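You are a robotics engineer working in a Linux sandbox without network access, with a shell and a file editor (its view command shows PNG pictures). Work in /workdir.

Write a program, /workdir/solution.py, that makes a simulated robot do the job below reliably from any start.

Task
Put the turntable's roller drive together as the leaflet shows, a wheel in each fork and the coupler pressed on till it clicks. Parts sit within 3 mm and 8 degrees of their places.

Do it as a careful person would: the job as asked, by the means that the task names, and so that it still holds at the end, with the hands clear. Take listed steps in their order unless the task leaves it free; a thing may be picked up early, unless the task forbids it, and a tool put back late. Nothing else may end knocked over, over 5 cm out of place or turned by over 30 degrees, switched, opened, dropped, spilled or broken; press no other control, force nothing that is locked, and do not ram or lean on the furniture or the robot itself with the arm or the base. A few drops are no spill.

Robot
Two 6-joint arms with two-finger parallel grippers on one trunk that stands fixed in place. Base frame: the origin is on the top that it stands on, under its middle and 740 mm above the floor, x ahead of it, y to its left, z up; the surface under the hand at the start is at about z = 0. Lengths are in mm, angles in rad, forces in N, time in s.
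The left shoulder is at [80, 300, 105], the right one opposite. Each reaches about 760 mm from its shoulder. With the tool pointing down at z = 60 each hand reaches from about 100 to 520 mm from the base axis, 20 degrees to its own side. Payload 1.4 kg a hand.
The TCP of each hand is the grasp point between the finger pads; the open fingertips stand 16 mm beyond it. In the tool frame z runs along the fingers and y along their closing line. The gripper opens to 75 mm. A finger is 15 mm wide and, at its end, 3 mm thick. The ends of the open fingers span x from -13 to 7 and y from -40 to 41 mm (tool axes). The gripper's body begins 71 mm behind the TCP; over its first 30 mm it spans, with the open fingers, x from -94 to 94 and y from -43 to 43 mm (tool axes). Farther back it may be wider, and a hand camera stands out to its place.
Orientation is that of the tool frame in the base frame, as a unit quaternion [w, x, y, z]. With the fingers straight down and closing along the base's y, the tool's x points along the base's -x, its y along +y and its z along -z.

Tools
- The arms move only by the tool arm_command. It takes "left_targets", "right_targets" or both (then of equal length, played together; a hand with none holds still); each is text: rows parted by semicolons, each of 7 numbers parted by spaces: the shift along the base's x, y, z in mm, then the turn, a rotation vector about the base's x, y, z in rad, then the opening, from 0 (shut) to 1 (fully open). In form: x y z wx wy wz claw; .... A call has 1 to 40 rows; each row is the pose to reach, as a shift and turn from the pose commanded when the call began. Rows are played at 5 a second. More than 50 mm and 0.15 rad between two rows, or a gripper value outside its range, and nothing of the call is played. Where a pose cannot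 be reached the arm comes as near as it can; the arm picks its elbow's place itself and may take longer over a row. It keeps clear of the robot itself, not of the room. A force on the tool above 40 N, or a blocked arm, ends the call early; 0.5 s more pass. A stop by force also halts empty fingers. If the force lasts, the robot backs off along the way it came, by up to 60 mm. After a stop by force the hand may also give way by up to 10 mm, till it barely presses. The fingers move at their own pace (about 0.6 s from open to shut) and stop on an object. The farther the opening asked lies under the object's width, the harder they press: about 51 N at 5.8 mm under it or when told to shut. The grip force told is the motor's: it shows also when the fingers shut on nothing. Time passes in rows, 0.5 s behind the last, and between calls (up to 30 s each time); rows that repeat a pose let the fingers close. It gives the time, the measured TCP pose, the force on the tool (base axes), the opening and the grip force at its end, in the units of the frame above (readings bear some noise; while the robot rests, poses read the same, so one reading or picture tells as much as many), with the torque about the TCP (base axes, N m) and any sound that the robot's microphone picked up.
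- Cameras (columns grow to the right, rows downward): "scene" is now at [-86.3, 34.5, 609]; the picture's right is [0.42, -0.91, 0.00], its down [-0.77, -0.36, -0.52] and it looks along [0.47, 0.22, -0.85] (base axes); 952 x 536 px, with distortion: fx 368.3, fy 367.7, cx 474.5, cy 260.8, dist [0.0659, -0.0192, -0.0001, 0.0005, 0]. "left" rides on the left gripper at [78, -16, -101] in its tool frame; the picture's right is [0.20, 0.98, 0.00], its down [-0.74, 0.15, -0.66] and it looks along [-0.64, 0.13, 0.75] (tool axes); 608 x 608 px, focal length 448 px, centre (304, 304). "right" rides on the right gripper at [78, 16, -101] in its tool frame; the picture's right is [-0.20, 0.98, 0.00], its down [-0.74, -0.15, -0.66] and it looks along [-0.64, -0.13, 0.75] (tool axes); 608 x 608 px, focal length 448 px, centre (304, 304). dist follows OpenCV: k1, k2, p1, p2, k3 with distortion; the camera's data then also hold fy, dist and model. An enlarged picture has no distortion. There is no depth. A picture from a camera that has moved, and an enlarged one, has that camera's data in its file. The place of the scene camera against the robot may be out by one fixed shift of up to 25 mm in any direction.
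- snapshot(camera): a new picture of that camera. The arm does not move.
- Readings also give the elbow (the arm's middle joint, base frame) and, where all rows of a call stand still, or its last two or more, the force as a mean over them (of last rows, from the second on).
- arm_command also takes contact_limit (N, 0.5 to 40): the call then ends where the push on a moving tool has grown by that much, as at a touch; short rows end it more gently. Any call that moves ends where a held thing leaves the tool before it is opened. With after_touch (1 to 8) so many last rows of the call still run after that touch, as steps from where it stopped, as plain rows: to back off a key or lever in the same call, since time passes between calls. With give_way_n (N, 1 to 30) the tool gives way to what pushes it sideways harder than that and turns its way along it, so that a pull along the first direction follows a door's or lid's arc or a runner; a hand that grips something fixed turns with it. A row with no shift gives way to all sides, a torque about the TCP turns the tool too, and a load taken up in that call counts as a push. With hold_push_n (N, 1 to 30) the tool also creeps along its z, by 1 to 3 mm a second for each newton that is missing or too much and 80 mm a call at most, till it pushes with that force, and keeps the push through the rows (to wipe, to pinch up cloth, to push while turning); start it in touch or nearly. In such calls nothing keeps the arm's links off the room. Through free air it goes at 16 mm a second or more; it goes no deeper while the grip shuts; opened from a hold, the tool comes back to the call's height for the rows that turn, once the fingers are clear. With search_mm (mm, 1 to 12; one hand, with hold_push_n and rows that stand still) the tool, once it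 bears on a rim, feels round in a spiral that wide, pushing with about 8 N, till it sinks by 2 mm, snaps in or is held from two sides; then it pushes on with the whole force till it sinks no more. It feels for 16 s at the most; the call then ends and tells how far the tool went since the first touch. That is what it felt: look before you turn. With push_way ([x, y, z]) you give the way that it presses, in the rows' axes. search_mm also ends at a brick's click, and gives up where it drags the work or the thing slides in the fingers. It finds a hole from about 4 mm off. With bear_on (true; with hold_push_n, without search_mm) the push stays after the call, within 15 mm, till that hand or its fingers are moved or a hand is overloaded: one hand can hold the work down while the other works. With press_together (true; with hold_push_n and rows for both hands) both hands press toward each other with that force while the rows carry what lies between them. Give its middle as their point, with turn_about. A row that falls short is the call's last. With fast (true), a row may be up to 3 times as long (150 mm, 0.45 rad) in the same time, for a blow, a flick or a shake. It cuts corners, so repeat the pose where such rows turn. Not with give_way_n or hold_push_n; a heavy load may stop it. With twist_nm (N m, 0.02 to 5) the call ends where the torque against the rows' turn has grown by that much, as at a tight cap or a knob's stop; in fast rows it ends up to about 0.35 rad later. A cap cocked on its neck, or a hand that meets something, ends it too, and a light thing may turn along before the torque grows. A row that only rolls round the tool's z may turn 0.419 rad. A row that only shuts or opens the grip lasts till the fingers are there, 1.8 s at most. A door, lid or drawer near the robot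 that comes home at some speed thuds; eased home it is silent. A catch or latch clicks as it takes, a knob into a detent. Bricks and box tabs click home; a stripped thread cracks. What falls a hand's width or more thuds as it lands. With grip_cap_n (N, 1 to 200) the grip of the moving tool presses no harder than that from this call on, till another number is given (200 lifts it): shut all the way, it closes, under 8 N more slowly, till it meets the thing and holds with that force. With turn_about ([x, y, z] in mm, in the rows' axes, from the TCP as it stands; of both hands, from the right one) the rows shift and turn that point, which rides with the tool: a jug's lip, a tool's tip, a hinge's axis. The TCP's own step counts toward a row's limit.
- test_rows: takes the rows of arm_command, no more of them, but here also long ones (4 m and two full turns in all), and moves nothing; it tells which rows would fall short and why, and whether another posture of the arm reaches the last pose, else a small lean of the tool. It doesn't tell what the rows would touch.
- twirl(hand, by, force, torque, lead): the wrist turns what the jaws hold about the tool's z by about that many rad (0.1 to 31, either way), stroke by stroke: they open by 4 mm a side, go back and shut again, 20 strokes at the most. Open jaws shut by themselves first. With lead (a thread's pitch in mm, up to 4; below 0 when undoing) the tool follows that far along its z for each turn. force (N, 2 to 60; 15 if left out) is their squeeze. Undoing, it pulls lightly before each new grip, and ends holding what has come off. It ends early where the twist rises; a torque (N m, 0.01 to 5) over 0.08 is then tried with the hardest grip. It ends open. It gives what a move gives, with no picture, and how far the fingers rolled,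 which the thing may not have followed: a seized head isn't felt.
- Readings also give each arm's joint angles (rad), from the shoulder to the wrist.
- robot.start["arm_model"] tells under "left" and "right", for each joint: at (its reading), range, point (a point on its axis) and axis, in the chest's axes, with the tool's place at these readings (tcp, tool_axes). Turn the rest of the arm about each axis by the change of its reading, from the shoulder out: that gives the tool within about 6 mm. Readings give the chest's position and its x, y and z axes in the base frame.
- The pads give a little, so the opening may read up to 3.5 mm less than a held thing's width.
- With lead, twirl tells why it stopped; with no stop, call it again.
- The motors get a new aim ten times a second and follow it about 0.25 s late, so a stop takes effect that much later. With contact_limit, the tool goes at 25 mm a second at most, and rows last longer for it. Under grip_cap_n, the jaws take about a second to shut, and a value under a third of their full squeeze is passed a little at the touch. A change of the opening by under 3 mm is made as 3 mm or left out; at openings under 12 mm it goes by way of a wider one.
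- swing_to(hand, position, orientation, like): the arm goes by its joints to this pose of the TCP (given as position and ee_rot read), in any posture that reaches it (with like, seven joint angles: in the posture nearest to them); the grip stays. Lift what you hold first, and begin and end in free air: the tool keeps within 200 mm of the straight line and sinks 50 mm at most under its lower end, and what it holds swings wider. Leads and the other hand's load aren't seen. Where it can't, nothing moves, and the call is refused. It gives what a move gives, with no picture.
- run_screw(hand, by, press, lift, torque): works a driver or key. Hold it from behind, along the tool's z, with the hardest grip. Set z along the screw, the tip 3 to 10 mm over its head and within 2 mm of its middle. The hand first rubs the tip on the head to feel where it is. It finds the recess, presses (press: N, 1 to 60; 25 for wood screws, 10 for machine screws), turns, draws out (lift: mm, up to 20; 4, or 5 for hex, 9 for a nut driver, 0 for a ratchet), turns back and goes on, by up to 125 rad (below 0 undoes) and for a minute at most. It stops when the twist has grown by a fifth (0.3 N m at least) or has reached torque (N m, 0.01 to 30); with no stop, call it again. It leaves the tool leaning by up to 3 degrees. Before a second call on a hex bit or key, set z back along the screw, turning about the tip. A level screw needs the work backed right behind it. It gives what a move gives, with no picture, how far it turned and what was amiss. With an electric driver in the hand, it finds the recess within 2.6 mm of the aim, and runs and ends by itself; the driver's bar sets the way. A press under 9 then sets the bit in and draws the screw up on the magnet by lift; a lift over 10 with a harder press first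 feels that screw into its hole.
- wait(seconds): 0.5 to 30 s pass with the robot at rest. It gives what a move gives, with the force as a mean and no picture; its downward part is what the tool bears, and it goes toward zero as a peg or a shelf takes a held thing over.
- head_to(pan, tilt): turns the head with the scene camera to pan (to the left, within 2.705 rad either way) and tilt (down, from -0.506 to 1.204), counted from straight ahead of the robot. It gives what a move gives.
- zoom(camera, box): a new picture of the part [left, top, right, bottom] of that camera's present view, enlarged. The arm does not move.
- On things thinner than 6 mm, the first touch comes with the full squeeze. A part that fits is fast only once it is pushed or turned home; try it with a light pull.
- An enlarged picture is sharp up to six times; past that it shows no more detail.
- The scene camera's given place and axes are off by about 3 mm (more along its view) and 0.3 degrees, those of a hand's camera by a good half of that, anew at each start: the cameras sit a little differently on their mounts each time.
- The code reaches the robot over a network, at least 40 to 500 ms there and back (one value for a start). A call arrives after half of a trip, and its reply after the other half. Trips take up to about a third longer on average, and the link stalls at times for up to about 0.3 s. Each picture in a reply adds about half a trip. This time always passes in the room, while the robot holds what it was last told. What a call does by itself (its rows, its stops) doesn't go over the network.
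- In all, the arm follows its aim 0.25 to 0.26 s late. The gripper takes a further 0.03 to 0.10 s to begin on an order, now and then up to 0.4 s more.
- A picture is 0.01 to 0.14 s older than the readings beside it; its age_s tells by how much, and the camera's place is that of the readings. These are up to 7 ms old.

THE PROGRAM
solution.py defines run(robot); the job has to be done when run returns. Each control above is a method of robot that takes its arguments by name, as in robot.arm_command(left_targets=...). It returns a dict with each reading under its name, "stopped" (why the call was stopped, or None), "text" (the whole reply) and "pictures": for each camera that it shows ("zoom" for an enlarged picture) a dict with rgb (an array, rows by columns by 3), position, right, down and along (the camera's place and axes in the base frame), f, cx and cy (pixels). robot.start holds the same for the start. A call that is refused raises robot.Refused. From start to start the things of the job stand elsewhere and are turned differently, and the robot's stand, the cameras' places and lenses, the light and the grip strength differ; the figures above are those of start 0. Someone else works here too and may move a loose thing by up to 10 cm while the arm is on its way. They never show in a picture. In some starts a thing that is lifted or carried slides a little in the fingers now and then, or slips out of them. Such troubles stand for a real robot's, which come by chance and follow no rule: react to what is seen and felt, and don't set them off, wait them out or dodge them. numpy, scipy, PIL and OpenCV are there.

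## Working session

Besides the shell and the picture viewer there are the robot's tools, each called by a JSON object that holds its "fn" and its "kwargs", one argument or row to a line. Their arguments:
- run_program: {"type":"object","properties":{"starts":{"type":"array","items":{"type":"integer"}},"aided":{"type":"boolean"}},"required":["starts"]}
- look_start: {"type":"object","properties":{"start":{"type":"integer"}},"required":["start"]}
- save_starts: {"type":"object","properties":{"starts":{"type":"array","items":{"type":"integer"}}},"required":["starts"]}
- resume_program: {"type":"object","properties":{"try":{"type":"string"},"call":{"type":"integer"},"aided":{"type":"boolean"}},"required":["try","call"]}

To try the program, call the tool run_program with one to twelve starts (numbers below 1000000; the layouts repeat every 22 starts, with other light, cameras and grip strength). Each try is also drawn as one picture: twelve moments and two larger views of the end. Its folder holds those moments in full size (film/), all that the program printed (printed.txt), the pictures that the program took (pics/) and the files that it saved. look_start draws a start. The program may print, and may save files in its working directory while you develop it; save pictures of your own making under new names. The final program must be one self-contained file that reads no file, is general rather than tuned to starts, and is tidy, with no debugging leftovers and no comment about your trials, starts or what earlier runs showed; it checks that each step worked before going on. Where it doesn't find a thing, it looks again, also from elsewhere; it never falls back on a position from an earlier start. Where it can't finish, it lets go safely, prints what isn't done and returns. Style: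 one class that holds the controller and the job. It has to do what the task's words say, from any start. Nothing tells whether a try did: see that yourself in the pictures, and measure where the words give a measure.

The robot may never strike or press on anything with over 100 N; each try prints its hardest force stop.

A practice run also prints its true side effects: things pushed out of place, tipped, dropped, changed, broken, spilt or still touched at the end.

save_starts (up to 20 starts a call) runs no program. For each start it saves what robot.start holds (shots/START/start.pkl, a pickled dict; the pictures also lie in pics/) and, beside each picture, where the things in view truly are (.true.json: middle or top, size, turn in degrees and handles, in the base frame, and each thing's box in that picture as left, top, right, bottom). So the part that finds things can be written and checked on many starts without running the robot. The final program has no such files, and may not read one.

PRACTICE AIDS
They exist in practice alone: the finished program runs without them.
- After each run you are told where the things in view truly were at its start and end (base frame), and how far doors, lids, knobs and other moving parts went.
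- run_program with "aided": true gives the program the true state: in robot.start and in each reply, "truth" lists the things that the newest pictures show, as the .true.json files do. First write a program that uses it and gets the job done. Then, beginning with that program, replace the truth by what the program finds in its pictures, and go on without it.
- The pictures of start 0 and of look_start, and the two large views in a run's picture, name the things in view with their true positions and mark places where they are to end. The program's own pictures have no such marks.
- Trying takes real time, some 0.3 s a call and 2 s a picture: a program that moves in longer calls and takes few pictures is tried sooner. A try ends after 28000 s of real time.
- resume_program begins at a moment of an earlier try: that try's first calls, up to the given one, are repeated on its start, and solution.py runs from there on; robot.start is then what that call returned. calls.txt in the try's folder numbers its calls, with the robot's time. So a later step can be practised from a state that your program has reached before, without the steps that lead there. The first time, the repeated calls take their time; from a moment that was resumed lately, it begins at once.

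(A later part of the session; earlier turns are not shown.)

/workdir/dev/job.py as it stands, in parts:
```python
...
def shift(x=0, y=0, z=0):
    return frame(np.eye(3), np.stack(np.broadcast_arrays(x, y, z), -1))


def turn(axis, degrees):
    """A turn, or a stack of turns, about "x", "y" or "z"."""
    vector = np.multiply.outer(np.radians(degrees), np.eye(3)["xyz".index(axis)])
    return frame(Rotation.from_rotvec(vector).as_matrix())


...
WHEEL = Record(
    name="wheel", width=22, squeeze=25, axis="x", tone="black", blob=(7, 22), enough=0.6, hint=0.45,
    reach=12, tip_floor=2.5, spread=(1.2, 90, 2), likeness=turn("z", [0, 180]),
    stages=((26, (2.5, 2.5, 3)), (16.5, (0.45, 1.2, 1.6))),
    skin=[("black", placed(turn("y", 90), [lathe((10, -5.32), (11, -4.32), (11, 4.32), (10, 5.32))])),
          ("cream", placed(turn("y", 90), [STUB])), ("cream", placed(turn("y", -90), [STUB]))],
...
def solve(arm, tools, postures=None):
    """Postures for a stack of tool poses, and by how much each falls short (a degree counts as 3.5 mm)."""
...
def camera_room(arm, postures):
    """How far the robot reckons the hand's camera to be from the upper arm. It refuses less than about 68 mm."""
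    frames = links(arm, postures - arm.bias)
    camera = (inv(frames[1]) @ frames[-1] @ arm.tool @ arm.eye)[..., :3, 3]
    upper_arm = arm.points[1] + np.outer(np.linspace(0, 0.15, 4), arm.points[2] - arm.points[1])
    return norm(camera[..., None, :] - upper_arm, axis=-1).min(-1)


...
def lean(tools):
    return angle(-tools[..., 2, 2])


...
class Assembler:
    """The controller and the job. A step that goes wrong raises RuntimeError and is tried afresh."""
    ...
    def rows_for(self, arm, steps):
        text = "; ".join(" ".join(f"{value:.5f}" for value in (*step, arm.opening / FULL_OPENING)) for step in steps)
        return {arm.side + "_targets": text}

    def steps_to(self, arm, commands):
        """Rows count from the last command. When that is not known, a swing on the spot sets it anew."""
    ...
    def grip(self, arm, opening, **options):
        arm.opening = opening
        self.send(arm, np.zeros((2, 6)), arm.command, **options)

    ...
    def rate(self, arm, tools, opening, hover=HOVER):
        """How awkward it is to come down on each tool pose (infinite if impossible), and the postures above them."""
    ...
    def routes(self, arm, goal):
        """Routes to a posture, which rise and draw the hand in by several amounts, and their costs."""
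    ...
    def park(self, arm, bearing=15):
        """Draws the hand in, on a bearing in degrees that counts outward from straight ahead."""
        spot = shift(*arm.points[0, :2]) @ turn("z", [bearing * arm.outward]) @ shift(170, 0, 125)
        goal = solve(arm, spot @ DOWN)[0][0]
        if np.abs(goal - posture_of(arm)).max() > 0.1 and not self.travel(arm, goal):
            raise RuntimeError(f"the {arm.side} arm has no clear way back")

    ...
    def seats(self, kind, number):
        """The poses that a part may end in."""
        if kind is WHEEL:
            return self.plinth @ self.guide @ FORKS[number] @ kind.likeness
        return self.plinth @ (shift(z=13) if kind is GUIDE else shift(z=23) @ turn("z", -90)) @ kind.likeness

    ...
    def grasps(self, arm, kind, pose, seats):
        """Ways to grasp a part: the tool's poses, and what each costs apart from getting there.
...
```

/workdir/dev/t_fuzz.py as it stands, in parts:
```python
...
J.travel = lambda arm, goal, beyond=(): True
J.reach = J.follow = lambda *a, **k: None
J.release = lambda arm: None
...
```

{"fn": "run_program", "kwargs": {
  "starts": [8812,8813,8814,8815,8816,8817,8818,8819,8820,8821,8822,8823]
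}}

```text
start 8812: the program ran to its end; ended at 375 s after 276 calls; force stops 0; side effects: none; picture: runs/055_start8812/film.png
truly, at the start (base frame, mm): turntable plinth middle [341.0, 291.0, 30.0], turned 95.0 degrees; roller guide middle [232.0, 621.0, 8.0], turned -51.0 degrees; turntable wheel middle [131.0, -41.0, 11.0], turned -161.0 degrees; turntable wheel middle [347.0, 94.0, 11.0], turned 175.0 degrees; turntable wheel middle [118.0, 86.0, 11.0], turned 154.0 degrees; drive coupler middle [340.0, 26.0, 9.0], turned 63.0 degrees; leaflet middle [591.0, 382.0, 133.0], turned -89.0 degrees; wheel rest middle [232.0, 15.0, 4.0], turned -90.0 degrees
truly, at the end (base frame, mm): turntable plinth middle [341.0, 291.0, 30.0], turned 95.0 degrees; roller guide middle [357.0, 292.0, 42.0], turned -86.0 degrees; turntable wheel middle [420.0, 296.0, 45.0], turned -176.0 degrees; turntable wheel middle [295.0, 357.0, 45.0], turned 124.0 degrees; turntable wheel middle [306.0, 219.0, 45.0], turned -116.0 degrees; drive coupler middle [341.0, 291.0, 60.0], turned 35.0 degrees; wheel rest middle [232.0, 15.0, 4.0], turned -90.0 degrees; leaflet middle [591.0, 382.0, 133.0], turned -89.0 degrees
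Trying again, as the coupler is no longer where it was seen.

start 8813: the program ran to its end; ended at 389 s after 273 calls; force stops 0; side effects: none; picture: runs/055_start8813/film.png
truly, at the start (base frame, mm): turntable plinth middle [317.0, 285.0, 30.0], turned -92.0 degrees; roller guide middle [284.0, 572.0, 8.0], turned -165.0 degrees; turntable wheel middle [296.0, 15.0, 11.0], turned 41.0 degrees; turntable wheel middle [184.0, 63.0, 11.0], turned 109.0 degrees; turntable wheel middle [308.0, 59.0, 11.0], turned 177.0 degrees; drive coupler middle [189.0, 131.0, 9.0], turned 87.0 degrees; leaflet middle [575.0, 327.0, 133.0], turned -88.0 degrees; wheel rest middle [232.0, 15.0, 4.0], turned -90.0 degrees
truly, at the end (base frame, mm): turntable plinth middle [317.0, 285.0, 30.0], turned -92.0 degrees; roller guide middle [308.0, 271.0, 42.0], turned 148.0 degrees; turntable wheel middle [279.0, 356.0, 45.0], turned 118.0 degrees; turntable wheel middle [274.0, 217.0, 45.0], turned -121.0 degrees; turntable wheel middle [396.0, 282.0, 45.0], turned 178.0 degrees; drive coupler middle [317.0, 285.0, 60.0], turned 148.0 degrees; wheel rest middle [232.0, 15.0, 4.0], turned -90.0 degrees; leaflet middle [575.0, 327.0, 133.0], turned -88.0 degrees

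start 8814: the program ran to its end; ended at 383 s after 285 calls; force stops 0; side effects: none; picture: runs/055_start8814/film.png
truly, at the start (base frame, mm): turntable plinth middle [353.0, 203.0, 30.0], turned -93.0 degrees; roller guide middle [351.0, 455.0, 8.0], turned 12.0 degrees; turntable wheel middle [398.0, 32.0, 11.0], turned -165.0 degrees; turntable wheel middle [182.0, 113.0, 11.0], turned 129.0 degrees; turntable wheel middle [463.0, 20.0, 11.0], turned 170.0 degrees; drive coupler middle [227.0, -208.0, 9.0], turned 142.0 degrees; leaflet middle [602.0, 217.0, 133.0], turned -89.0 degrees; wheel rest middle [232.0, -85.0, 4.0], turned -90.0 degrees
truly, at the end (base frame, mm): turntable plinth middle [353.0, 203.0, 30.0], turned -93.0 degrees; roller guide middle [370.0, 202.0, 42.0], turned -95.0 degrees; turntable wheel middle [320.0, 276.0, 45.0], turned 116.0 degrees; turntable wheel middle [307.0, 138.0, 45.0], turned -126.0 degrees; turntable wheel middle [433.0, 196.0, 45.0], turned 175.0 degrees; drive coupler middle [353.0, 203.0, 60.0], turned 26.0 degrees; wheel rest middle [232.0, -85.0, 4.0], turned -90.0 degrees

start 8815: the program ran to its end; ended at 325 s after 265 calls; force stops 0; side effects: none; picture: runs/055_start8815/film.png
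truly, at the start (base frame, mm): turntable plinth middle [278.0, 327.0, 30.0], turned -88.0 degrees; roller guide middle [343.0, 609.0, 8.0], turned 135.0 degrees; turntable wheel middle [375.0, 165.0, 11.0], turned 157.0 degrees; turntable wheel middle [433.0, 94.0, 11.0], turned -58.0 degrees; turntable wheel middle [133.0, -36.0, 11.0], turned -52.0 degrees; drive coupler middle [171.0, 91.0, 9.0], turned -59.0 degrees; leaflet middle [595.0, 418.0, 133.0], turned -90.0 degrees; wheel rest middle [232.0, 15.0, 4.0], turned -90.0 degrees
truly, at the end (base frame, mm): turntable plinth middle [278.0, 327.0, 30.0], turned -88.0 degrees; roller guide middle [269.0, 340.0, 42.0], turned 35.0 degrees; turntable wheel middle [232.0, 392.0, 45.0], turned 125.0 degrees; turntable wheel middle [244.0, 254.0, 45.0], turned 65.0 degrees; turntable wheel middle [358.0, 334.0, 45.0], turned 5.0 degrees; drive coupler middle [278.0, 327.0, 60.0], turned -88.0 degrees; wheel rest middle [232.0, 15.0, 4.0], turned -90.0 degrees; leaflet middle [595.0, 418.0, 133.0], turned -90.0 degrees

start 8816: the program ran to its end; ended at 450 s after 337 calls; force stops 0; side effects: none; picture: runs/055_start8816/film.png
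truly, at the start (base frame, mm): turntable plinth middle [302.0, 268.0, 30.0], turned -83.0 degrees; roller guide middle [305.0, 518.0, 8.0], turned -161.0 degrees; turntable wheel middle [330.0, 44.0, 11.0], turned 139.0 degrees; turntable wheel middle [167.0, 101.0, 11.0], turned 62.0 degrees; turntable wheel middle [421.0, -19.0, 11.0], turned -147.0 degrees; drive coupler middle [353.0, -52.0, 9.0], turned 131.0 degrees; leaflet middle [593.0, 285.0, 133.0], turned -92.0 degrees; wheel rest middle [229.0, 14.0, 4.0], turned -109.0 degrees
truly, at the end (base frame, mm): turntable plinth middle [302.0, 268.0, 30.0], turned -83.0 degrees; roller guide middle [295.0, 253.0, 42.0], turned 157.0 degrees; turntable wheel middle [253.0, 333.0, 45.0], turned 127.0 degrees; turntable wheel middle [271.0, 195.0, 45.0], turned 67.0 degrees; turntable wheel middle [381.0, 279.0, 45.0], turned 7.0 degrees; drive coupler middle [302.0, 268.0, 60.0], turned -84.0 degrees; wheel rest middle [229.0, 14.0, 4.0], turned -109.0 degrees; leaflet middle [593.0, 285.0, 133.0], turned -92.0 degrees
Trying again, as the roller guide is no longer where it was seen.

start 8817: the program ran to its end; ended at 473 s after 323 calls; force stops 0; side effects: none; picture: runs/055_start8817/film.png
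truly, at the start (base frame, mm): turntable plinth middle [341.0, 122.0, 30.0], turned 88.0 degrees; roller guide middle [305.0, 420.0, 8.0], turned 79.0 degrees; turntable wheel middle [148.0, -137.0, 11.0], turned 109.0 degrees; turntable wheel middle [342.0, -150.0, 11.0], turned -173.0 degrees; turntable wheel middle [227.0, -321.0, 11.0], turned 21.0 degrees; drive coupler middle [79.0, -43.0, 9.0], turned 95.0 degrees; wheel rest middle [232.0, -185.0, 4.0], turned -90.0 degrees; leaflet middle [595.0, 122.0, 133.0], turned -87.0 degrees
truly, at the end (base frame, mm): turntable plinth middle [341.0, 122.0, 30.0], turned 88.0 degrees; roller guide middle [358.0, 122.0, 42.0], turned -92.0 degrees; turntable wheel middle [304.0, 194.0, 45.0], turned 118.0 degrees; turntable wheel middle [421.0, 119.0, 45.0], turned 178.0 degrees; turntable wheel middle [299.0, 55.0, 45.0], turned 58.0 degrees; drive coupler middle [341.0, 122.0, 60.0], turned 148.0 degrees; wheel rest middle [232.0, -185.0, 4.0], turned -90.0 degrees

start 8818: the program ran to its end; ended at 663 s after 488 calls; force stops 0; side effects: none; picture: runs/055_start8818/film.png
truly, at the start (base frame, mm): turntable plinth middle [263.0, 278.0, 30.0], turned -106.0 degrees; roller guide middle [161.0, 532.0, 8.0], turned -80.0 degrees; turntable wheel middle [354.0, 19.0, 11.0], turned 38.0 degrees; turntable wheel middle [36.0, 95.0, 11.0], turned 64.0 degrees; turntable wheel middle [326.0, 100.0, 11.0], turned 100.0 degrees; drive coupler middle [103.0, 55.0, 9.0], turned 110.0 degrees; leaflet middle [532.0, 319.0, 133.0], turned -86.0 degrees; wheel rest middle [182.0, -35.0, 4.0], turned -90.0 degrees
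truly, at the end (base frame, mm): turntable plinth middle [263.0, 278.0, 30.0], turned -106.0 degrees; roller guide middle [252.0, 267.0, 42.0], turned 132.0 degrees; turntable wheel middle [340.0, 254.0, 45.0], turned -18.0 degrees; turntable wheel middle [247.0, 357.0, 45.0], turned -78.0 degrees; turntable wheel middle [204.0, 224.0, 45.0], turned -138.0 degrees; drive coupler middle [263.0, 278.0, 60.0], turned 132.0 degrees; wheel rest middle [182.0, -35.0, 4.0], turned -90.0 degrees; leaflet middle [532.0, 319.0, 133.0], turned -86.0 degrees
Trying again, as the roller guide slipped out of the fingers.
Trying again, as the wheel is no longer where it was seen.

start 8819: the program ran to its end; ended at 377 s after 270 calls; force stops 0; side effects: none; picture: runs/055_start8819/film.png
truly, at the start (base frame, mm): turntable plinth middle [267.0, 170.0, 30.0], turned -90.0 degrees; roller guide middle [311.0, 432.0, 8.0], turned 58.0 degrees; turntable wheel middle [272.0, 6.0, 11.0], turned 67.0 degrees; turntable wheel middle [89.0, -146.0, 11.0], turned -39.0 degrees; turntable wheel middle [131.0, -16.0, 11.0], turned -164.0 degrees; drive coupler middle [322.0, -57.0, 9.0], turned -118.0 degrees; leaflet middle [548.0, 212.0, 133.0], turned -89.0 degrees; wheel rest middle [182.0, -135.0, 4.0], turned -90.0 degrees
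truly, at the end (base frame, mm): turntable plinth middle [267.0, 170.0, 30.0], turned -90.0 degrees; roller guide middle [259.0, 184.0, 42.0], turned 29.0 degrees; turntable wheel middle [226.0, 101.0, 45.0], turned 59.0 degrees; turntable wheel middle [347.0, 168.0, 45.0], turned -1.0 degrees; turntable wheel middle [227.0, 240.0, 45.0], turned 119.0 degrees; drive coupler middle [267.0, 170.0, 60.0], turned -90.0 degrees; wheel rest middle [182.0, -135.0, 4.0], turned -90.0 degrees; leaflet middle [548.0, 212.0, 133.0], turned -89.0 degrees

start 8820: the program ran to its end; ended at 343 s after 283 calls; force stops 0; side effects: none; picture: runs/055_start8820/film.png
truly, at the start (base frame, mm): turntable plinth middle [235.0, 281.0, 30.0], turned -90.0 degrees; roller guide middle [150.0, 552.0, 8.0], turned 133.0 degrees; turntable wheel middle [99.0, -81.0, 11.0], turned -2.0 degrees; turntable wheel middle [150.0, 81.0, 11.0], turned -67.0 degrees; turntable wheel middle [175.0, -147.0, 11.0], turned 16.0 degrees; drive coupler middle [311.0, -29.0, 9.0], turned -119.0 degrees; leaflet middle [514.0, 302.0, 133.0], turned -98.0 degrees; wheel rest middle [232.0, -85.0, 4.0], turned -90.0 degrees
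truly, at the end (base frame, mm): turntable plinth middle [235.0, 281.0, 30.0], turned -90.0 degrees; roller guide middle [227.0, 296.0, 42.0], turned 31.0 degrees; turntable wheel middle [315.0, 283.0, 45.0], turned 1.0 degrees; turntable wheel middle [196.0, 211.0, 45.0], turned -119.0 degrees; turntable wheel middle [194.0, 350.0, 45.0], turned -59.0 degrees; drive coupler middle [235.0, 281.0, 60.0], turned 31.0 degrees; wheel rest middle [232.0, -85.0, 4.0], turned -90.0 degrees; leaflet middle [514.0, 302.0, 133.0], turned -98.0 degrees

start 8821: the program ran to its end; ended at 706 s after 794 calls; force stops 0; side effects: none; picture: runs/055_start8821/film.png
truly, at the start (base frame, mm): turntable plinth middle [289.0, 331.0, 30.0], turned 92.0 degrees; roller guide middle [310.0, 643.0, 8.0], turned 97.0 degrees; turntable wheel middle [163.0, -15.0, 11.0], turned -128.0 degrees; turntable wheel middle [52.0, 158.0, 11.0], turned -38.0 degrees; turntable wheel middle [310.0, 166.0, 11.0], turned -76.0 degrees; drive coupler middle [136.0, 114.0, 9.0], turned 156.0 degrees; leaflet middle [554.0, 338.0, 133.0], turned -97.0 degrees; wheel rest middle [232.0, 15.0, 4.0], turned -90.0 degrees
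truly, at the end (base frame, mm): turntable plinth middle [289.0, 331.0, 30.0], turned 92.0 degrees; roller guide middle [282.0, 317.0, 42.0], turned 152.0 degrees; turntable wheel middle [369.0, 335.0, 45.0], turned 2.0 degrees; turntable wheel middle [253.0, 260.0, 45.0], turned 62.0 degrees; turntable wheel middle [247.0, 399.0, 45.0], turned -58.0 degrees; drive coupler middle [289.0, 331.0, 60.0], turned -88.0 degrees; wheel rest middle [232.0, 15.0, 4.0], turned -90.0 degrees; leaflet middle [554.0, 338.0, 133.0], turned -97.0 degrees
Trying again, as the left arm has no clear posture for its next step.
Trying again, as the left arm has no clear posture for its next step.
Trying again, as the wheel slipped out of the fingers.
Trying again, as the left arm has no clear posture for its next step.
Trying again, as the left arm has no clear posture for its next step.
Trying again, as the wheel slipped out of the fingers.

start 8822: the program ran to its end; ended at 464 s after 290 calls; force stops 0; side effects: none; picture: runs/055_start8822/film.png
truly, at the start (base frame, mm): turntable plinth middle [242.0, 268.0, 30.0], turned 91.0 degrees; roller guide middle [229.0, 569.0, 8.0], turned -133.0 degrees; turntable wheel middle [317.0, 15.0, 11.0], turned -171.0 degrees; turntable wheel middle [315.0, 70.0, 11.0], turned 103.0 degrees; turntable wheel middle [104.0, 40.0, 11.0], turned -72.0 degrees; drive coupler middle [-15.0, 126.0, 9.0], turned 73.0 degrees; leaflet middle [514.0, 340.0, 133.0], turned -100.0 degrees; wheel rest middle [182.0, -35.0, 4.0], turned -90.0 degrees
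truly, at the end (base frame, mm): turntable plinth middle [255.0, 219.0, 30.0], turned 91.0 degrees; roller guide middle [272.0, 220.0, 42.0], turned -89.0 degrees; turntable wheel middle [335.0, 222.0, 45.0], turned -179.0 degrees; turntable wheel middle [217.0, 150.0, 45.0], turned 62.0 degrees; turntable wheel middle [213.0, 288.0, 45.0], turned -59.0 degrees; drive coupler middle [255.0, 219.0, 60.0], turned 151.0 degrees; wheel rest middle [182.0, -35.0, 4.0], turned -90.0 degrees; leaflet middle [514.0, 340.0, 133.0], turned -100.0 degrees

start 8823: the program ran to its end; ended at 524 s after 376 calls; force stops 0; side effects: none; picture: runs/055_start8823/film.png
truly, at the start (base frame, mm): turntable plinth middle [323.0, 360.0, 30.0], turned -80.0 degrees; roller guide middle [353.0, 619.0, 8.0], turned 25.0 degrees; turntable wheel middle [308.0, 21.0, 11.0], turned 44.0 degrees; turntable wheel middle [206.0, 163.0, 11.0], turned -41.0 degrees; drive coupler middle [394.0, 78.0, 9.0], turned 179.0 degrees; wheel rest middle [232.0, 15.0, 4.0], turned -90.0 degrees
truly, at the end (base frame, mm): turntable plinth middle [323.0, 360.0, 30.0], turned -80.0 degrees; roller guide middle [312.0, 373.0, 42.0], turned 41.0 degrees; turntable wheel middle [402.0, 376.0, 45.0], turned -169.0 degrees; turntable wheel middle [297.0, 284.0, 45.0], turned -109.0 degrees; turntable wheel middle [270.0, 421.0, 45.0], turned -49.0 degrees; drive coupler middle [323.0, 360.0, 60.0], turned 160.0 degrees; wheel rest middle [232.0, 15.0, 4.0], turned -90.0 degrees; leaflet middle [589.0, 344.0, 133.0], turned -89.0 degrees
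```

View /workdir/runs/055_start8821/film.png

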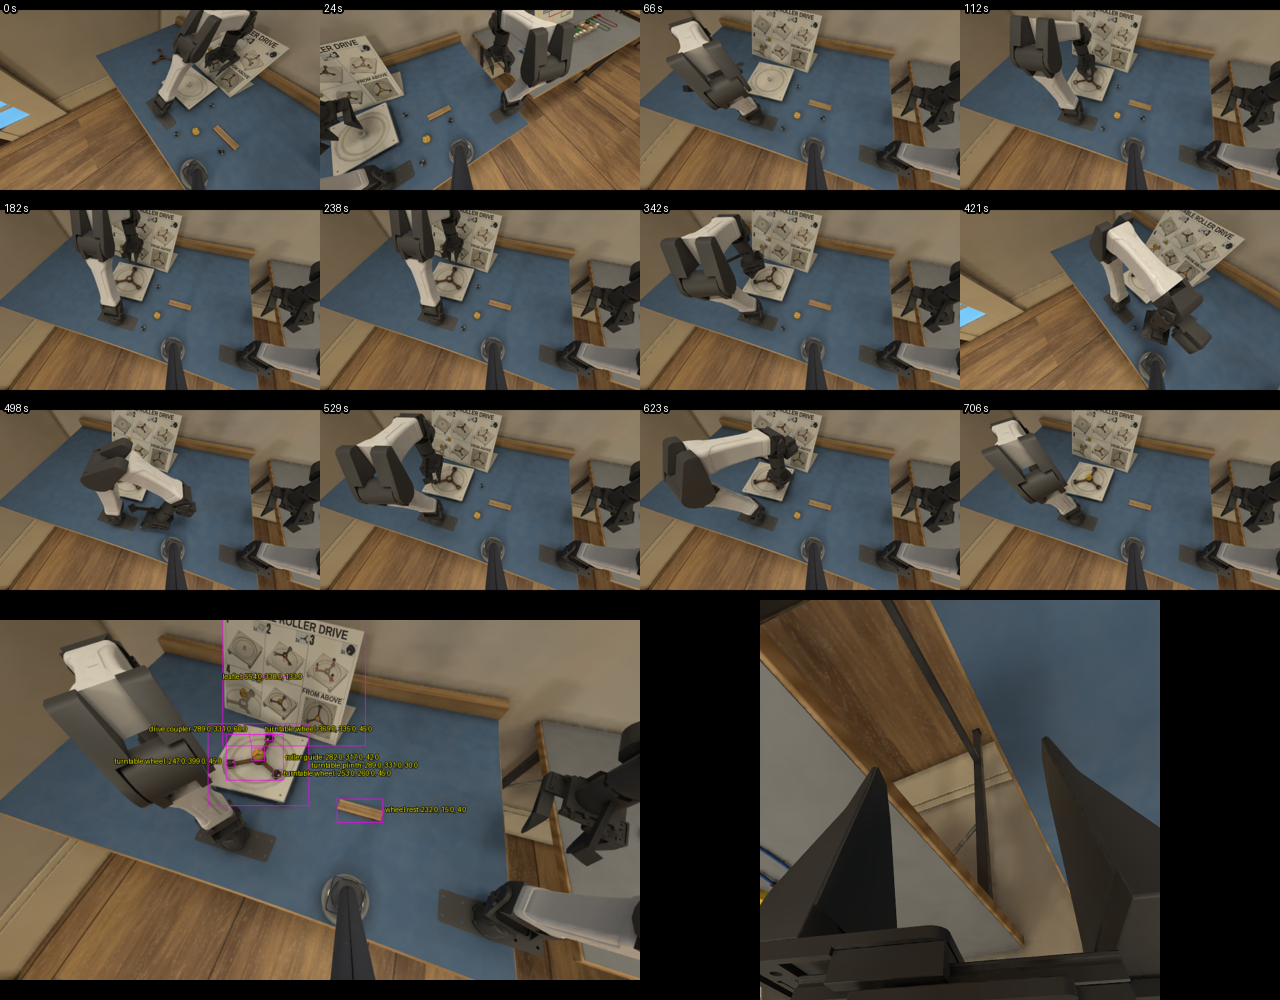

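```bash
cd /workdir && . dev/env && cp solution.py dev/final_055.py && rm -rf dev/src_055 && cp -r src dev/src_055; sed -i 's/J.reach = J.follow = /J.reach = J.follow = J.drive = /' dev/t_fuzz.py; python dev/t_fuzz.py 3 2>/dev/null | tail -1; awk '{k=substr($4,1,4); if(k==p){c++} else {if(p!="")printf "%s:%s:%s%s ", n,t,p,(c>1?"x"c:""); p=k;c=1;n=$1;t=int($2)}} END{print ""}' runs/055_start8821/calls.txt | fold -w 230
```

```text
Counter({'trouble grasp': 166, 'ok': 74, 'empty': 4})
1:1:swin 2:1:test 3:4:arm_ 4:5:swin 5:5:test 6:8:arm_ 7:9:head 8:10:snap 9:12:test 10:13:arm_ 11:14:snap 12:14:zoom 13:14:snap 14:15:test 15:16:arm_ 16:18:head 17:18:snap 18:18:zoomx3 21:24:head 22:24:snap 23:25:zoomx4 27:32:head 
28:32:snap 29:33:zoomx4 33:39:test 34:47:arm_ 35:47:snap 36:47:zoomx4 40:52:head 41:52:snap 42:53:zoomx3 45:57:test 46:65:arm_ 47:65:snap 48:66:zoom 49:68:arm_ 50:69:test 51:74:arm_ 52:74:snap 53:75:zoom 54:76:test 55:77:arm_ 56:7
7:zoom 57:78:arm_ 58:78:zoom 59:79:arm_ 60:80:test 61:83:arm_ 62:83:zoom 63:83:test 64:87:arm_ 65:87:zoom 66:89:arm_x2 68:90:zoom 69:91:test 70:98:arm_ 71:98:snap 72:98:zoom 73:99:arm_ 74:99:snap 75:99:zoom 76:101:arm_ 77:101:snap
 78:101:zoom 79:101:test 80:106:arm_ 81:106:test 82:112:arm_x3 85:114:snap 86:114:zoom 87:116:head 88:116:snap 89:116:zoomx3 92:120:arm_ 93:121:test 94:129:arm_ 95:129:snap 96:129:zoom 97:130:test 98:131:arm_ 99:131:zoom 100:132:a
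rm_ 101:132:zoom 102:134:arm_ 103:134:test 104:137:arm_ 105:138:zoom 106:138:test 107:141:arm_ 108:141:zoom 109:143:arm_x2 111:145:zoom 112:145:test 113:153:arm_ 114:153:snap 115:153:zoom 116:154:arm_ 117:154:snap 118:155:zoom 119
:155:test 120:159:arm_ 121:159:snap 122:159:zoom 123:160:arm_ 124:160:test 125:163:arm_ 126:163:snap 127:163:zoom 128:164:test 129:167:arm_ 130:167:snap 131:167:zoom 132:167:test 133:172:arm_ 134:172:test 135:177:arm_x3 138:179:sn
ap 139:180:zoom 140:181:head 141:181:snap 142:182:zoomx3 145:185:arm_ 146:186:testx45 191:207:snap 192:207:zoom 193:209:head 194:209:snap 195:210:zoomx3 198:213:arm_ 199:214:testx45 244:235:snap 245:235:zoom 246:237:head 247:237:s
nap 248:238:zoomx4 252:241:arm_ 253:242:test 254:249:arm_ 255:249:snap 256:249:zoom 257:250:test 258:251:arm_ 259:251:zoom 260:252:arm_ 261:252:zoom 262:253:arm_ 263:253:zoom 264:255:arm_x2 266:257:zoom 267:257:test 268:259:arm_ 2
69:260:wait 270:261:swin 271:261:test 272:266:arm_ 273:266:snap 274:266:zoom 275:267:test 276:272:arm_ 277:273:snap 278:273:zoom 279:273:snap 280:274:zoomx2 282:276:head 283:276:snap 284:277:zoomx4 288:280:arm_ 289:281:test 290:28
7:arm_ 291:287:snap 292:287:zoom 293:288:test 294:289:arm_ 295:289:zoom 296:290:arm_ 297:290:zoom 298:292:arm_ 299:292:zoom 300:294:arm_x2 302:295:zoom 303:296:test 304:304:arm_ 305:304:snap 306:304:zoom 307:306:arm_ 308:306:snap 
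309:306:zoom 310:307:arm_ 311:307:test 312:311:arm_ 313:311:snap 314:311:zoom 315:311:test 316:316:arm_ 317:316:test 318:320:arm_x3 321:323:snap 322:323:zoom 323:324:head 324:325:snap 325:325:zoomx3 328:328:arm_ 329:329:testx43 37
2:351:snap 373:351:zoomx6 379:356:head 380:356:snap 381:357:zoomx3 384:360:arm_ 385:361:testx44 429:381:snap 430:382:zoomx6 436:386:head 437:386:snap 438:387:zoomx6 444:392:head 445:392:snap 446:393:zoomx6 452:399:head 453:399:sna
p 454:399:zoomx6 460:403:test 461:410:arm_ 462:410:snap 463:410:zoom 464:412:arm_ 465:413:testx40 505:436:arm_ 506:436:snap 507:436:zoom 508:437:testx30 538:454:arm_ 539:455:snap 540:455:zoom 541:456:testx45 586:483:arm_ 587:483:s
nap 588:483:zoom 589:484:testx14 603:490:arm_ 604:490:zoom 605:492:arm_ 606:492:zoom 607:493:arm_ 608:493:zoom 609:495:arm_x2 611:496:zoom 612:498:head 613:498:snap 614:499:head 615:499:snap 616:502:test 617:509:arm_x6 623:515:tes
t 624:523:arm_ 625:523:snap 626:524:zoomx6 632:529:head 633:529:snap 634:529:zoomx3 637:533:arm_ 638:533:test 639:538:arm_ 640:538:snap 641:538:zoom 642:539:test 643:540:arm_ 644:540:zoom 645:542:arm_ 646:542:zoom 647:543:arm_ 648
:543:test 649:546:arm_ 650:546:zoom 651:548:arm_x2 653:550:zoom 654:551:test 655:556:arm_ 656:558:wait 657:559:swin 658:560:arm_ 659:560:test 660:564:arm_ 661:564:snap 662:565:zoom 663:565:test 664:570:arm_ 665:571:snap 666:571:zo
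om 667:571:snap 668:571:zoomx3 671:575:arm_ 672:576:test 673:584:arm_ 674:584:snap 675:584:zoom 676:586:test 677:586:arm_ 678:586:zoom 679:588:arm_ 680:588:zoom 681:589:arm_ 682:589:test 683:592:arm_ 684:592:zoom 685:594:arm_x2 68
7:596:zoom 688:596:testx21 709:602:arm_ 710:602:snap 711:602:zoom 712:603:arm_ 713:603:snap 714:604:zoom 715:605:arm_ 716:605:test 717:608:arm_ 718:608:snap 719:608:zoom 720:609:test 721:613:arm_ 722:614:test 723:619:arm_x3 726:62
1:snap 727:621:zoom 728:622:head 729:623:snap 730:623:zoom 731:625:arm_ 732:626:test 733:629:arm_ 734:629:snap 735:629:zoom 736:631:test 737:632:arm_ 738:632:zoom 739:633:arm_ 740:633:zoom 741:634:arm_ 742:634:zoom 743:636:arm_x2 
745:637:zoom 746:638:test 747:646:arm_ 748:646:snap 749:646:zoom 750:647:arm_ 751:647:snap 752:647:zoom 753:648:arm_ 754:648:test 755:651:arm_ 756:652:snap 757:652:zoom 758:652:test 759:655:arm_ 760:655:snap 761:655:zoom 762:656:t
est 763:659:arm_ 764:659:snap 765:659:zoom 766:659:test 767:664:arm_ 768:664:test 769:668:arm_x10 779:679:test 780:681:arm_ 781:681:snap 782:682:zoom 783:682:test 784:687:arm_ 785:688:snap 786:688:zoom 787:688:test 788:696:arm_ 78
9:696:snap 790:696:zoom 791:697:test 792:702:arm_ 793:703:test 
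```

```bash
cd /workdir && . dev/env && cp solution.py /tmp/keep_solution.py && cat dev/job.py > solution.py && cat >> solution.py <<'E'

import pickle
def run(robot):
    job = Assembler(robot); arm = job.arms[0]
    for a in job.arms: job.park(a, 15)
    job.plinth = shift(289, 331, 34) @ turn('z', 2); job.leaflet = shift(554, 338) @ turn('z', -7) @ shift(-96)
    out = []
    for name, T in (('l21', shift(52, 158, 11) @ turn('z', -38)), ('l9', shift(80, 146, 11) @ turn('z', 11)), ('l18', shift(36, 95, 11) @ turn('z', 64))):
        tools, c = job.grasps(arm, WHEEL, T, job.seats(WHEEL, 1)); r, high = job.rate(arm, tools, 35); c = c + r
        order = [k for k in np.argsort(c) if np.isfinite(c[k])]
        print(name, len(order))
        job.grip(arm, 35)
        for k in order[:40] + order[40::6][:40]:
            low = solve(arm, tools[k][None], high[k][None])[0][0]
            mid = solve(arm, shift(z=[100]) @ tools[k], high[k][None])[0][0]
            paths, costs = job.routes(arm, high[k])
            if not np.isfinite(costs).any(): print(name, k, 'no route'); continue
            P = np.vstack([paths[np.argmin(costs)], np.linspace(high[k], low, 4)[1:]])
            text = robot.test_rows(**job.rows_for(arm, job.steps_to(arm, P - arm.bias + arm.trim)))['text']
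            line = [l for l in text.split('\n') if 'short' in l or 'row' in l]
            print(name, k, 'cost %.0f lean %.0f room %.0f' % (c[k], lean(tools[k]), camera_room(arm, low)), low.round(2), len(P), ' '.join(line)[:330])
            out.append((name, k, P, text))
    pickle.dump(out, open('out.pkl', 'wb'))
E
```

```text
(no output)
```

{"fn": "run_program", "kwargs": {
  "starts": [21],
  "aided": true
}}

```text
start 21: the program ran to its end; ended at 74 s after 159 calls; force stops 0; side effects: none; picture: runs/056_start21/film.png
truly, at the start (base frame, mm): turntable plinth middle [289.0, 331.0, 30.0], turned 92.0 degrees; roller guide middle [310.0, 643.0, 8.0], turned 97.0 degrees; turntable wheel middle [163.0, -15.0, 11.0], turned -128.0 degrees; turntable wheel middle [52.0, 158.0, 11.0], turned -38.0 degrees; turntable wheel middle [310.0, 166.0, 11.0], turned -76.0 degrees; drive coupler middle [136.0, 114.0, 9.0], turned 156.0 degrees; leaflet middle [554.0, 338.0, 133.0], turned -97.0 degrees; wheel rest middle [232.0, 15.0, 4.0], turned -90.0 degrees
truly, at the end (base frame, mm): turntable plinth middle [289.0, 331.0, 30.0], turned 92.0 degrees; roller guide middle [310.0, 643.0, 8.0], turned 97.0 degrees; turntable wheel middle [163.0, -15.0, 11.0], turned -128.0 degrees; turntable wheel middle [52.0, 158.0, 11.0], turned -38.0 degrees; turntable wheel middle [310.0, 166.0, 11.0], turned -76.0 degrees; drive coupler middle [136.0, 114.0, 9.0], turned 156.0 degrees; leaflet middle [554.0, 338.0, 133.0], turned -97.0 degrees; wheel rest middle [232.0, 15.0, 4.0], turned -90.0 degrees
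in reach
l18 275 cost 542 lean 22 room 128 [ 1.96 -0.5   2.64  0.62  1.67 -0.97] 31 left hand would fall short: row 20, 21, 22, 23, 24, 25, 26, 27, 28, 29, 30, 31 (row 20: joint 6 at its end (1 is at the shoulder); short by 16.0 mm and 2.618 rad; another posture of the arm reaches the last pose)
l18 798 cost 550 lean 31 room 200 [ 1.01 -0.18  2.62  0.71  1.03  1.3 ] 31 every row is in reach
l18 722 cost 551 lean 27 room 195 [ 1.1  -0.38  2.7   0.66  1.13  1.38] 31 every row is in reach
l18 274 cost 553 lean 26 room 135 [ 1.83 -0.59  2.69  0.6   1.51 -1.09] 31 left hand would fall short: row 20, 21, 22, 23, 24, 25, 26, 27, 28, 29, 30, 31 (row 20: joint 6 at its end (1 is at the shoulder); short by 17.0 mm and 2.566 rad; another posture of the arm reaches the last pose)
l18 700 cost 558 lean 26 room 191 [ 1.21 -0.57  2.76  0.62  1.27  1.47] 31 every row is in reach
l18 349 cost 562 lean 27 room 144 [ 1.63 -0.53  2.64  0.66  1.28 -1.2 ] 31 left hand would fall short: row 20, 21, 22, 23, 24, 25, 26, 27, 28, 29, 30, 31 (row 20: joint 6 at its end (1 is at the shoulder); short by 16.0 mm and 2.618 rad; another posture of the arm reaches the last pose)
l18 248 cost 564 lean 36 room 245 [1.1  0.23 2.25 1.12 1.14 1.35] 31 every row is in reach
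l18 273 cost 573 lean 30 room 142 [ 1.67 -0.66  2.72  0.6   1.32 -1.22] 31 left hand would fall short: row 20, 21, 22, 23, 24, 25, 26, 27, 28, 29, 30, 31 (row 20: joint 6 at its end (1 is at the shoulder); short by 16.0 mm and 2.531 rad; another posture of the arm reaches the last pose)
l18 348 cost 577 lean 33 room 152 [ 1.48 -0.54  2.67  0.66  1.1  -1.34] 31 left hand would fall short: row 20, 21, 22, 23, 24, 25, 26, 27, 28, 29, 30, 31 (row 20: joint 6 at its end (1 is at the shoulder); short by 17.0 mm and 2.583 rad; another posture of the arm reaches the last pose)
l18 677 cost 579 lean 30 room 99 [ 1.42 -0.55  2.68  0.52  1.35  0.38] 31 every row is in reach
l18 603 cost 580 lean 33 room 103 [ 1.59 -0.66  2.74  0.48  1.57  0.45] 31 every row is in reach
l18 272 cost 607 lean 36 room 152 [ 1.5  -0.67  2.74  0.61  1.12 -1.38] 31 left hand would fall short: row 20, 21, 22, 23, 24, 25, 26, 27, 28, 29, 30, 31 (row 20: the arm would meet the robot's body; short by 30.0 mm and 5.027 rad; another posture of the arm reaches the last pose)
l18 702 cost 629 lean 36 room 173 [ 0.97 -0.32  2.74  0.58  0.95  1.17] 31 every row is in reach
l18 601 cost 683 lean 47 room 119 [ 1.79 -0.97  2.93  0.39  1.82  0.58] 31 every row is in reach
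```

```bash
cd /workdir && cp /tmp/keep_solution.py solution.py; cut -c1-330 runs/056_start21/printed.txt | head -100
```

```text
l21 55
l21 126 cost 64 lean 18 room 143 [1.37 0.04 2.31 1.1  1.53 0.72] 31 every row is in reach
l21 202 cost 83 lean 21 room 157 [1.53 0.06 2.27 1.16 1.69 0.91] 31 every row is in reach
l21 203 cost 105 lean 25 room 159 [1.45 0.15 2.22 1.2  1.62 0.85] 31 every row is in reach
l21 127 cost 118 lean 25 room 144 [1.31 0.15 2.26 1.15 1.47 0.66] 31 every row is in reach
l21 45 cost 123 lean 23 room 125 [1.21 0.07 2.33 1.08 1.37 0.52] 31 every row is in reach
l21 113 cost 124 lean 10 room 118 [ 1.57 -0.14  2.39  1.02  1.68  0.65] 31 every row is in reach
l21 32 cost 125 lean 15 room 110 [ 1.36 -0.01  2.35  1.05  1.46  0.42] 31 every row is in reach
l21 114 cost 132 lean 14 room 123 [ 1.5  -0.02  2.33  1.07  1.61  0.6 ] 31 every row is in reach
l21 212 cost 141 lean 19 room 174 [ 1.49 -0.01  2.32  1.16  1.69  1.13] 31 every row is in reach
l21 33 cost 145 lean 23 room 114 [1.32 0.12 2.27 1.11 1.42 0.37] 31 every row is in reach
l21 211 cost 146 lean 20 room 173 [ 1.59 -0.06  2.34  1.15  1.78  1.22] 31 every row is in reach
l21 115 cost 150 lean 20 room 127 [1.45 0.1  2.26 1.13 1.56 0.54] 31 every row is in reach
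l21 46 cost 150 lean 30 room 128 [1.17 0.2  2.27 1.14 1.32 0.45] 31 every row is in reach
l21 204 cost 150 lean 30 room 161 [1.38 0.24 2.18 1.24 1.56 0.79] 31 every row is in reach
l21 213 cost 152 lean 21 room 174 [1.39 0.05 2.29 1.17 1.6  1.04] 31 every row is in reach
l21 128 cost 159 lean 31 room 147 [1.25 0.26 2.2  1.2  1.42 0.59] 31 every row is in reach
l21 819 cost 165 lean 22 room 95 [1.23 0.04 2.34 1.05 1.32 0.23] 31 every row is in reach
l21 214 cost 174 lean 26 room 173 [1.31 0.13 2.26 1.2  1.53 0.96] 31 every row is in reach
l21 116 cost 177 lean 27 room 132 [1.4  0.22 2.2  1.19 1.51 0.5 ] 31 every row is in reach
l21 34 cost 182 lean 30 room 120 [1.3  0.26 2.2  1.18 1.39 0.32] 31 every row is in reach
l21 820 cost 190 lean 29 room 101 [1.22 0.18 2.26 1.12 1.29 0.19] 31 every row is in reach
l21 743 cost 196 lean 26 room 77 [ 1.13 -0.02  2.4   1.02  1.2   0.09] 31 every row is in reach
l21 205 cost 197 lean 36 room 164 [1.32 0.34 2.13 1.29 1.5  0.73] 31 every row is in reach
l21 139 cost 205 lean 29 room 155 [1.15 0.16 2.3  1.15 1.37 0.74] 31 every row is in reach
l21 215 cost 209 lean 31 room 173 [1.23 0.22 2.23 1.23 1.46 0.89] 31 every row is in reach
l21 744 cost 213 lean 31 room 84 [1.13 0.13 2.32 1.09 1.19 0.04] 31 every row is in reach
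l21 117 cost 218 lean 34 room 138 [1.36 0.34 2.13 1.25 1.47 0.45] 31 every row is in reach
l21 18 cost 244 lean 0 room 79 [ 1.52 -0.27  2.47  0.94  1.57  0.34] 31 every row is in reach
l21 626 cost 246 lean 31 room 200 [ 1.57  0.    2.3   1.31  1.3  -1.95] 31 left hand would fall short: row 19, 20, 21, 22, 23, 24, 25, 26, 27, 28, 29, 30, 31 (row 19: joint 6 at its end (1 is at the shoulder); short by 12.0 mm and 2.304 rad; another posture of the arm reaches the last pose)
l21 19 cost 257 lean 8 room 88 [ 1.49 -0.12  2.39  1.    1.53  0.3 ] 31 every row is in reach
l21 807 cost 259 lean 13 room 77 [ 1.36 -0.1   2.39  0.99  1.39  0.14] 31 every row is in reach
l21 222 cost 278 lean 17 room 188 [ 1.46 -0.1   2.37  1.15  1.68  1.36] 31 every row is in reach
l21 223 cost 281 lean 18 room 186 [ 1.35 -0.06  2.36  1.15  1.59  1.25] 31 every row is in reach
l21 221 cost 288 lean 20 room 189 [ 1.58 -0.11  2.37  1.17  1.78  1.47] 31 every row is in reach
l21 808 cost 296 lean 19 room 85 [1.35 0.05 2.31 1.06 1.38 0.11] 31 every row is in reach
l21 224 cost 297 lean 21 room 184 [1.25 0.   2.35 1.15 1.5  1.15] 31 every row is in reach
l21 610 cost 300 lean 25 room 157 [ 2.12  0.02  2.37  1.15  1.73 -1.15] 31 left hand would fall short: row 18, 19, 20, 21, 22, 23, 24, 25, 26, 27, 28, 29, 30, 31 (row 18: the arm would meet the robot's body; short by 7.0 mm and 2.374 rad; another posture of the arm reaches the last pose)
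l21 731 cost 303 lean 21 room 69 [ 1.25 -0.04  2.38  1.02  1.27 -0.03] 31 every row is in reach
l21 617 cost 312 lean 21 room 172 [ 1.67 -0.11  2.37  1.19  1.36 -1.58] 31 left hand would fall short: row 19, 20, 21, 22, 23, 24, 25, 26, 27, 28, 29, 30, 31 (row 19: joint 6 at its end (1 is at the shoulder); short by 12.0 mm and 2.461 rad; another posture of the arm reaches the last pose)
l21 225 cost 323 lean 26 room 181 [1.15 0.07 2.34 1.16 1.42 1.06] 31 every row is in reach
l21 732 cost 323 lean 26 room 78 [ 1.27  0.1   2.29  1.09  1.27 -0.05] 31 every row is in reach
l21 614 cost 445 lean 38 room 182 [ 1.32  0.01  2.32  1.31  1.11 -1.96] 31 left hand would fall short: row 20, 21, 22, 23, 24, 25, 26, 27, 28, 29, 30, 31 (row 20: joint 6 at its end (1 is at the shoulder); short by 12.0 mm and 2.409 rad; another posture of the arm reaches the last pose)
l21 678 cost 558 lean 26 room 152 [ 1.53 -0.07  2.34  1.19  1.25 -1.42] 31 left hand would fall short: row 20, 21, 22, 23, 24, 25, 26, 27, 28, 29, 30, 31 (row 20: joint 6 at its end (1 is at the shoulder); short by 13.0 mm and 2.653 rad; another posture of the arm reaches the last pose)
l9 177
l9 42 cost 17 lean 0 room 178 [ 1.16 -0.38  2.54  0.98  1.57  1.35] 31 every row is in reach
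l9 470 cost 20 lean 0 room 142 [ 1.72 -0.35  2.53  0.97  1.57 -1.23] 31 left hand would fall short: row 20, 21, 22, 23, 24, 25, 26, 27, 28, 29, 30, 31 (row 20: joint 6 at its end (1 is at the shoulder); short by 12.0 mm and 2.374 rad; another posture of the arm reaches the last pose)
l9 124 cost 20 lean 10 room 194 [ 1.19 -0.18  2.42  1.07  1.6   1.39] 31 every row is in reach
l9 43 cost 25 lean 7 room 174 [ 1.02 -0.32  2.54  0.97  1.45  1.21] 31 every row is in reach
l9 471 cost 25 lean 7 room 138 [ 1.84 -0.28  2.51  0.97  1.69 -1.11] 31 left hand would fall short: row 20, 21, 22, 23, 24, 25, 26, 27, 28, 29, 30, 31 (row 20: joint 4, 6 at its end (1 is at the shoulder); short by 11.0 mm and 2.409 rad; another posture of the arm reaches the last pose)
l9 41 cost 28 lean 7 room 183 [ 1.31 -0.41  2.54  1.    1.7   1.5 ] 31 every row is in reach
l9 125 cost 28 lean 12 room 191 [ 1.08 -0.14  2.42  1.06  1.5   1.27] 31 every row is in reach
l9 123 cost 30 lean 12 room 197 [ 1.32 -0.2   2.42  1.09  1.71  1.51] 31 every row is in reach
l9 563 cost 31 lean 12 room 161 [ 1.54 -0.2   2.42  1.07  1.41 -1.41] 31 left hand would fall short: row 20, 21, 22, 23, 24, 25, 26, 27, 28, 29, 30, 31 (row 20: joint 6 at its end (1 is at the shoulder); short by 12.0 mm and 2.461 rad; another posture of the arm reaches the last pose)
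l9 481 cost 33 lean 7 room 147 [ 1.57 -0.4   2.54  0.98  1.44 -1.37] 31 left hand would fall short: row 20, 21, 22, 23, 24, 25, 26, 27, 28, 29, 30, 31 (row 20: joint 6 at its end (1 is at the shoulder); short by 11.0 mm and 2.374 rad; another posture of the arm reaches the last pose)
l9 552 cost 35 lean 10 room 159 [ 1.66 -0.16  2.41  1.06  1.52 -1.29] 31 left hand would fall short: row 20, 21, 22, 23, 24, 25, 26, 27, 28, 29, 30, 31 (row 20: joint 6 at its end (1 is at the shoulder); short by 12.0 mm and 2.461 rad; another posture of the arm reaches the last pose)
l9 44 cost 52 lean 15 room 170 [ 0.91 -0.23  2.52  0.97  1.34  1.08] 31 every row is in reach
l9 126 cost 54 lean 18 room 187 [ 0.97 -0.07  2.41  1.06  1.4   1.16] 31 every row is in reach
l9 40 cost 56 lean 15 room 188 [ 1.46 -0.4   2.53  1.03  1.83  1.66] 31 every row is in reach
l9 562 cost 57 lean 18 room 165 [ 1.41 -0.2   2.42  1.09  1.3  -1.53] 31 left hand would fall short: row 20, 21, 22, 23, 24, 25, 26, 27, 28, 29, 30, 31 (row 20: joint 6 at its end (1 is at the shoulder); short by 12.0 mm and 2.443 rad; another posture of the arm reaches the last pose)
l9 472 cost 58 lean 15 room 134 [ 1.95 -0.18  2.49  0.98  1.79 -0.99] 31 left hand would fall short: row 20, 21, 22, 23, 24, 25, 26, 27, 28, 29, 30, 31 (row 20: joint 4, 6 at its end (1 is at the shoulder); short by 11.0 mm and 2.409 rad; another posture of the arm reaches the last pose)
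l9 122 cost 60 lean 18 room 201 [ 1.45 -0.19  2.41  1.12  1.82  1.64] 31 every row is in reach
l9 480 cost 61 lean 15 room 152 [ 1.42 -0.41  2.54  1.    1.31 -1.53] 31 left hand would fall short: row 20 (row 20: the arm would meet the robot's body; short by 20.0 mm and 4.782 rad; another posture of the arm reaches the last pose)
l9 201 cost 69 lean 20 room 209 [1.22 0.   2.3  1.18 1.63 1.42] 31 every row is in reach
l9 202 cost 73 lean 21 room 207 [1.11 0.03 2.3  1.18 1.53 1.32] 31 every row is in reach
l9 200 cost 96 lean 21 room 211 [ 1.33 -0.01  2.29  1.2   1.72  1.52] 31 every row is in reach
l9 203 cost 100 lean 25 room 203 [1.02 0.08 2.3  1.18 1.45 1.23] 31 every row is in reach
l9 113 cost 108 lean 10 room 177 [ 1.21 -0.13  2.39  1.05  1.6   1.14] 31 every row is in reach
l9 564 cost 111 lean 10 room 177 [ 1.67 -0.21  2.44  1.08  1.52 -1.54] 31 left hand would fall short: row 19, 20, 21, 22, 23, 24, 25, 26, 27, 28, 29, 30, 31 (row 19: joint 6 at its end (1 is at the shoulder); short by 11.0 mm and 2.339 rad; another posture of the arm reaches the last pose)
l9 112 cost 112 lean 11 room 178 [ 1.32 -0.19  2.41  1.05  1.7   1.25] 31 every row is in reach
l9 30 cost 113 lean 0 room 161 [ 1.18 -0.33  2.51  0.96  1.57  1.11] 31 every row is in reach
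l9 135 cost 115 lean 10 room 208 [ 1.19 -0.23  2.46  1.09  1.6   1.65] 31 every row is in reach
l9 114 cost 115 lean 14 room 176 [ 1.11 -0.06  2.37  1.07  1.5   1.04] 31 every row is in reach
l9 31 cost 115 lean 7 room 160 [ 1.07 -0.24  2.48  0.97  1.46  0.99] 31 every row is in reach
l9 473 cost 116 lean 22 room 128 [ 2.03 -0.07  2.46  1.    1.88 -0.88] 31 left hand would fall short: row 20, 21, 22, 23, 24, 25, 26, 27, 28, 29, 30, 31 (row 20: the arm would meet the robot's body; short by 8.0 mm and 2.426 rad; another posture of the arm reaches the last pose)
l9 574 cost 117 lean 14 room 182 [ 1.54 -0.21  2.42  1.11  1.41 -1.67] 31 left hand would fall short: row 19, 20, 21, 22, 23, 24, 25, 26, 27, 28, 29, 30, 31 (row 19: joint 6 at its end (1 is at the shoulder); short by 11.0 mm and 2.321 rad; another posture of the arm reaches the last pose)
l9 561 cost 118 lean 25 room 168 [ 1.29 -0.18  2.41  1.13  1.2  -1.67] 31 left hand would fall short: row 20, 21, 22, 23, 24, 25, 26, 27, 28, 29, 30, 31 (row 20: joint 6 at its end (1 is at the shoulder); short by 12.0 mm and 2.426 rad; another posture of the arm reaches the last pose)
l9 136 cost 119 lean 11 room 202 [ 1.06 -0.23  2.48  1.06  1.49  1.52] 31 every row is in reach
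l9 479 cost 121 lean 22 room 158 [ 1.27 -0.38  2.53  1.04  1.18 -1.69] 31 left hand would fall short: row 20 (row 20: the arm would meet the robot's body; short by 21.0 mm and 4.939 rad; another posture of the arm reaches the last pose)
l9 39 cost 122 lean 22 room 194 [ 1.61 -0.35  2.51  1.07  1.95  1.82] 31 every row is in reach
l9 121 cost 123 lean 25 room 205 [ 1.57 -0.16  2.39  1.16  1.92  1.77] 31 every row is in reach
l9 29 cost 124 lean 7 room 164 [ 1.31 -0.39  2.53  0.96  1.69  1.24] 31 every row is in reach
l9 127 cost 129 lean 25 room 183 [0.87 0.01 2.4  1.07 1.31 1.06] 31 every row is in reach
l9 32 cost 129 lean 15 room 158 [ 0.97 -0.13  2.45  0.99  1.37  0.89] 31 every row is in reach
l9 111 cost 129 lean 16 room 179 [ 1.45 -0.22  2.43  1.06  1.82  1.37] 31 every row is in reach
l9 137 cost 132 lean 16 room 197 [ 0.93 -0.19  2.49  1.04  1.39  1.39] 31 every row is in reach
l9 191 cost 138 lean 19 room 192 [1.33 0.   2.28 1.16 1.71 1.26] 31 every row is in reach
l9 190 cost 152 lean 21 room 192 [ 1.44 -0.03  2.3   1.17  1.81  1.36] 31 every row is in reach
l9 110 cost 160 lean 22 room 181 [ 1.58 -0.22  2.43  1.08  1.93  1.5 ] 31 every row is in reach
l9 138 cost 171 lean 22 room 191 [ 0.82 -0.13  2.5   1.04  1.29  1.27] 31 every row is in reach
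l9 627 cost 186 lean 26 room 152 [ 1.3  -0.06  2.32  1.15  1.21 -1.37] 31 every row is in reach
l9 548 cost 208 lean 29 room 144 [ 1.16 -0.24  2.46  1.07  1.09 -1.52] 31 every row is in reach
l9 102 cost 242 lean 10 room 158 [ 1.24 -0.09  2.36  1.04  1.59  0.91] 31 every row is in reach
l9 20 cost 252 lean 15 room 143 [ 1.05 -0.05  2.38  1.01  1.4   0.7 ] 31 every row is in reach
l9 182 cost 269 lean 20 room 172 [1.26 0.09 2.24 1.16 1.61 0.93] 31 every row is in reach
l9 183 cost 282 lean 25 room 172 [1.18 0.18 2.2  1.19 1.54 0.86] 31 every row is in reach
l9 617 cost 291 lean 21 room 123 [ 1.31 -0.12  2.36  1.07  1.24 -1.08] 31 every row is in reach
l9 22 cost 308 lean 30 room 144 [0.95 0.2  2.27 1.11 1.28 0.55] 31 every row is in reach
l9 810 cost 357 lean 33 room 127 [0.87 0.2  2.3  1.09 1.18 0.4 ] 31 every row is in reach
l9 434 cost 469 lean 0 room 81 [ 1.6  -0.23  2.45  0.93  1.57 -0.57] 31 every row is in reach
```

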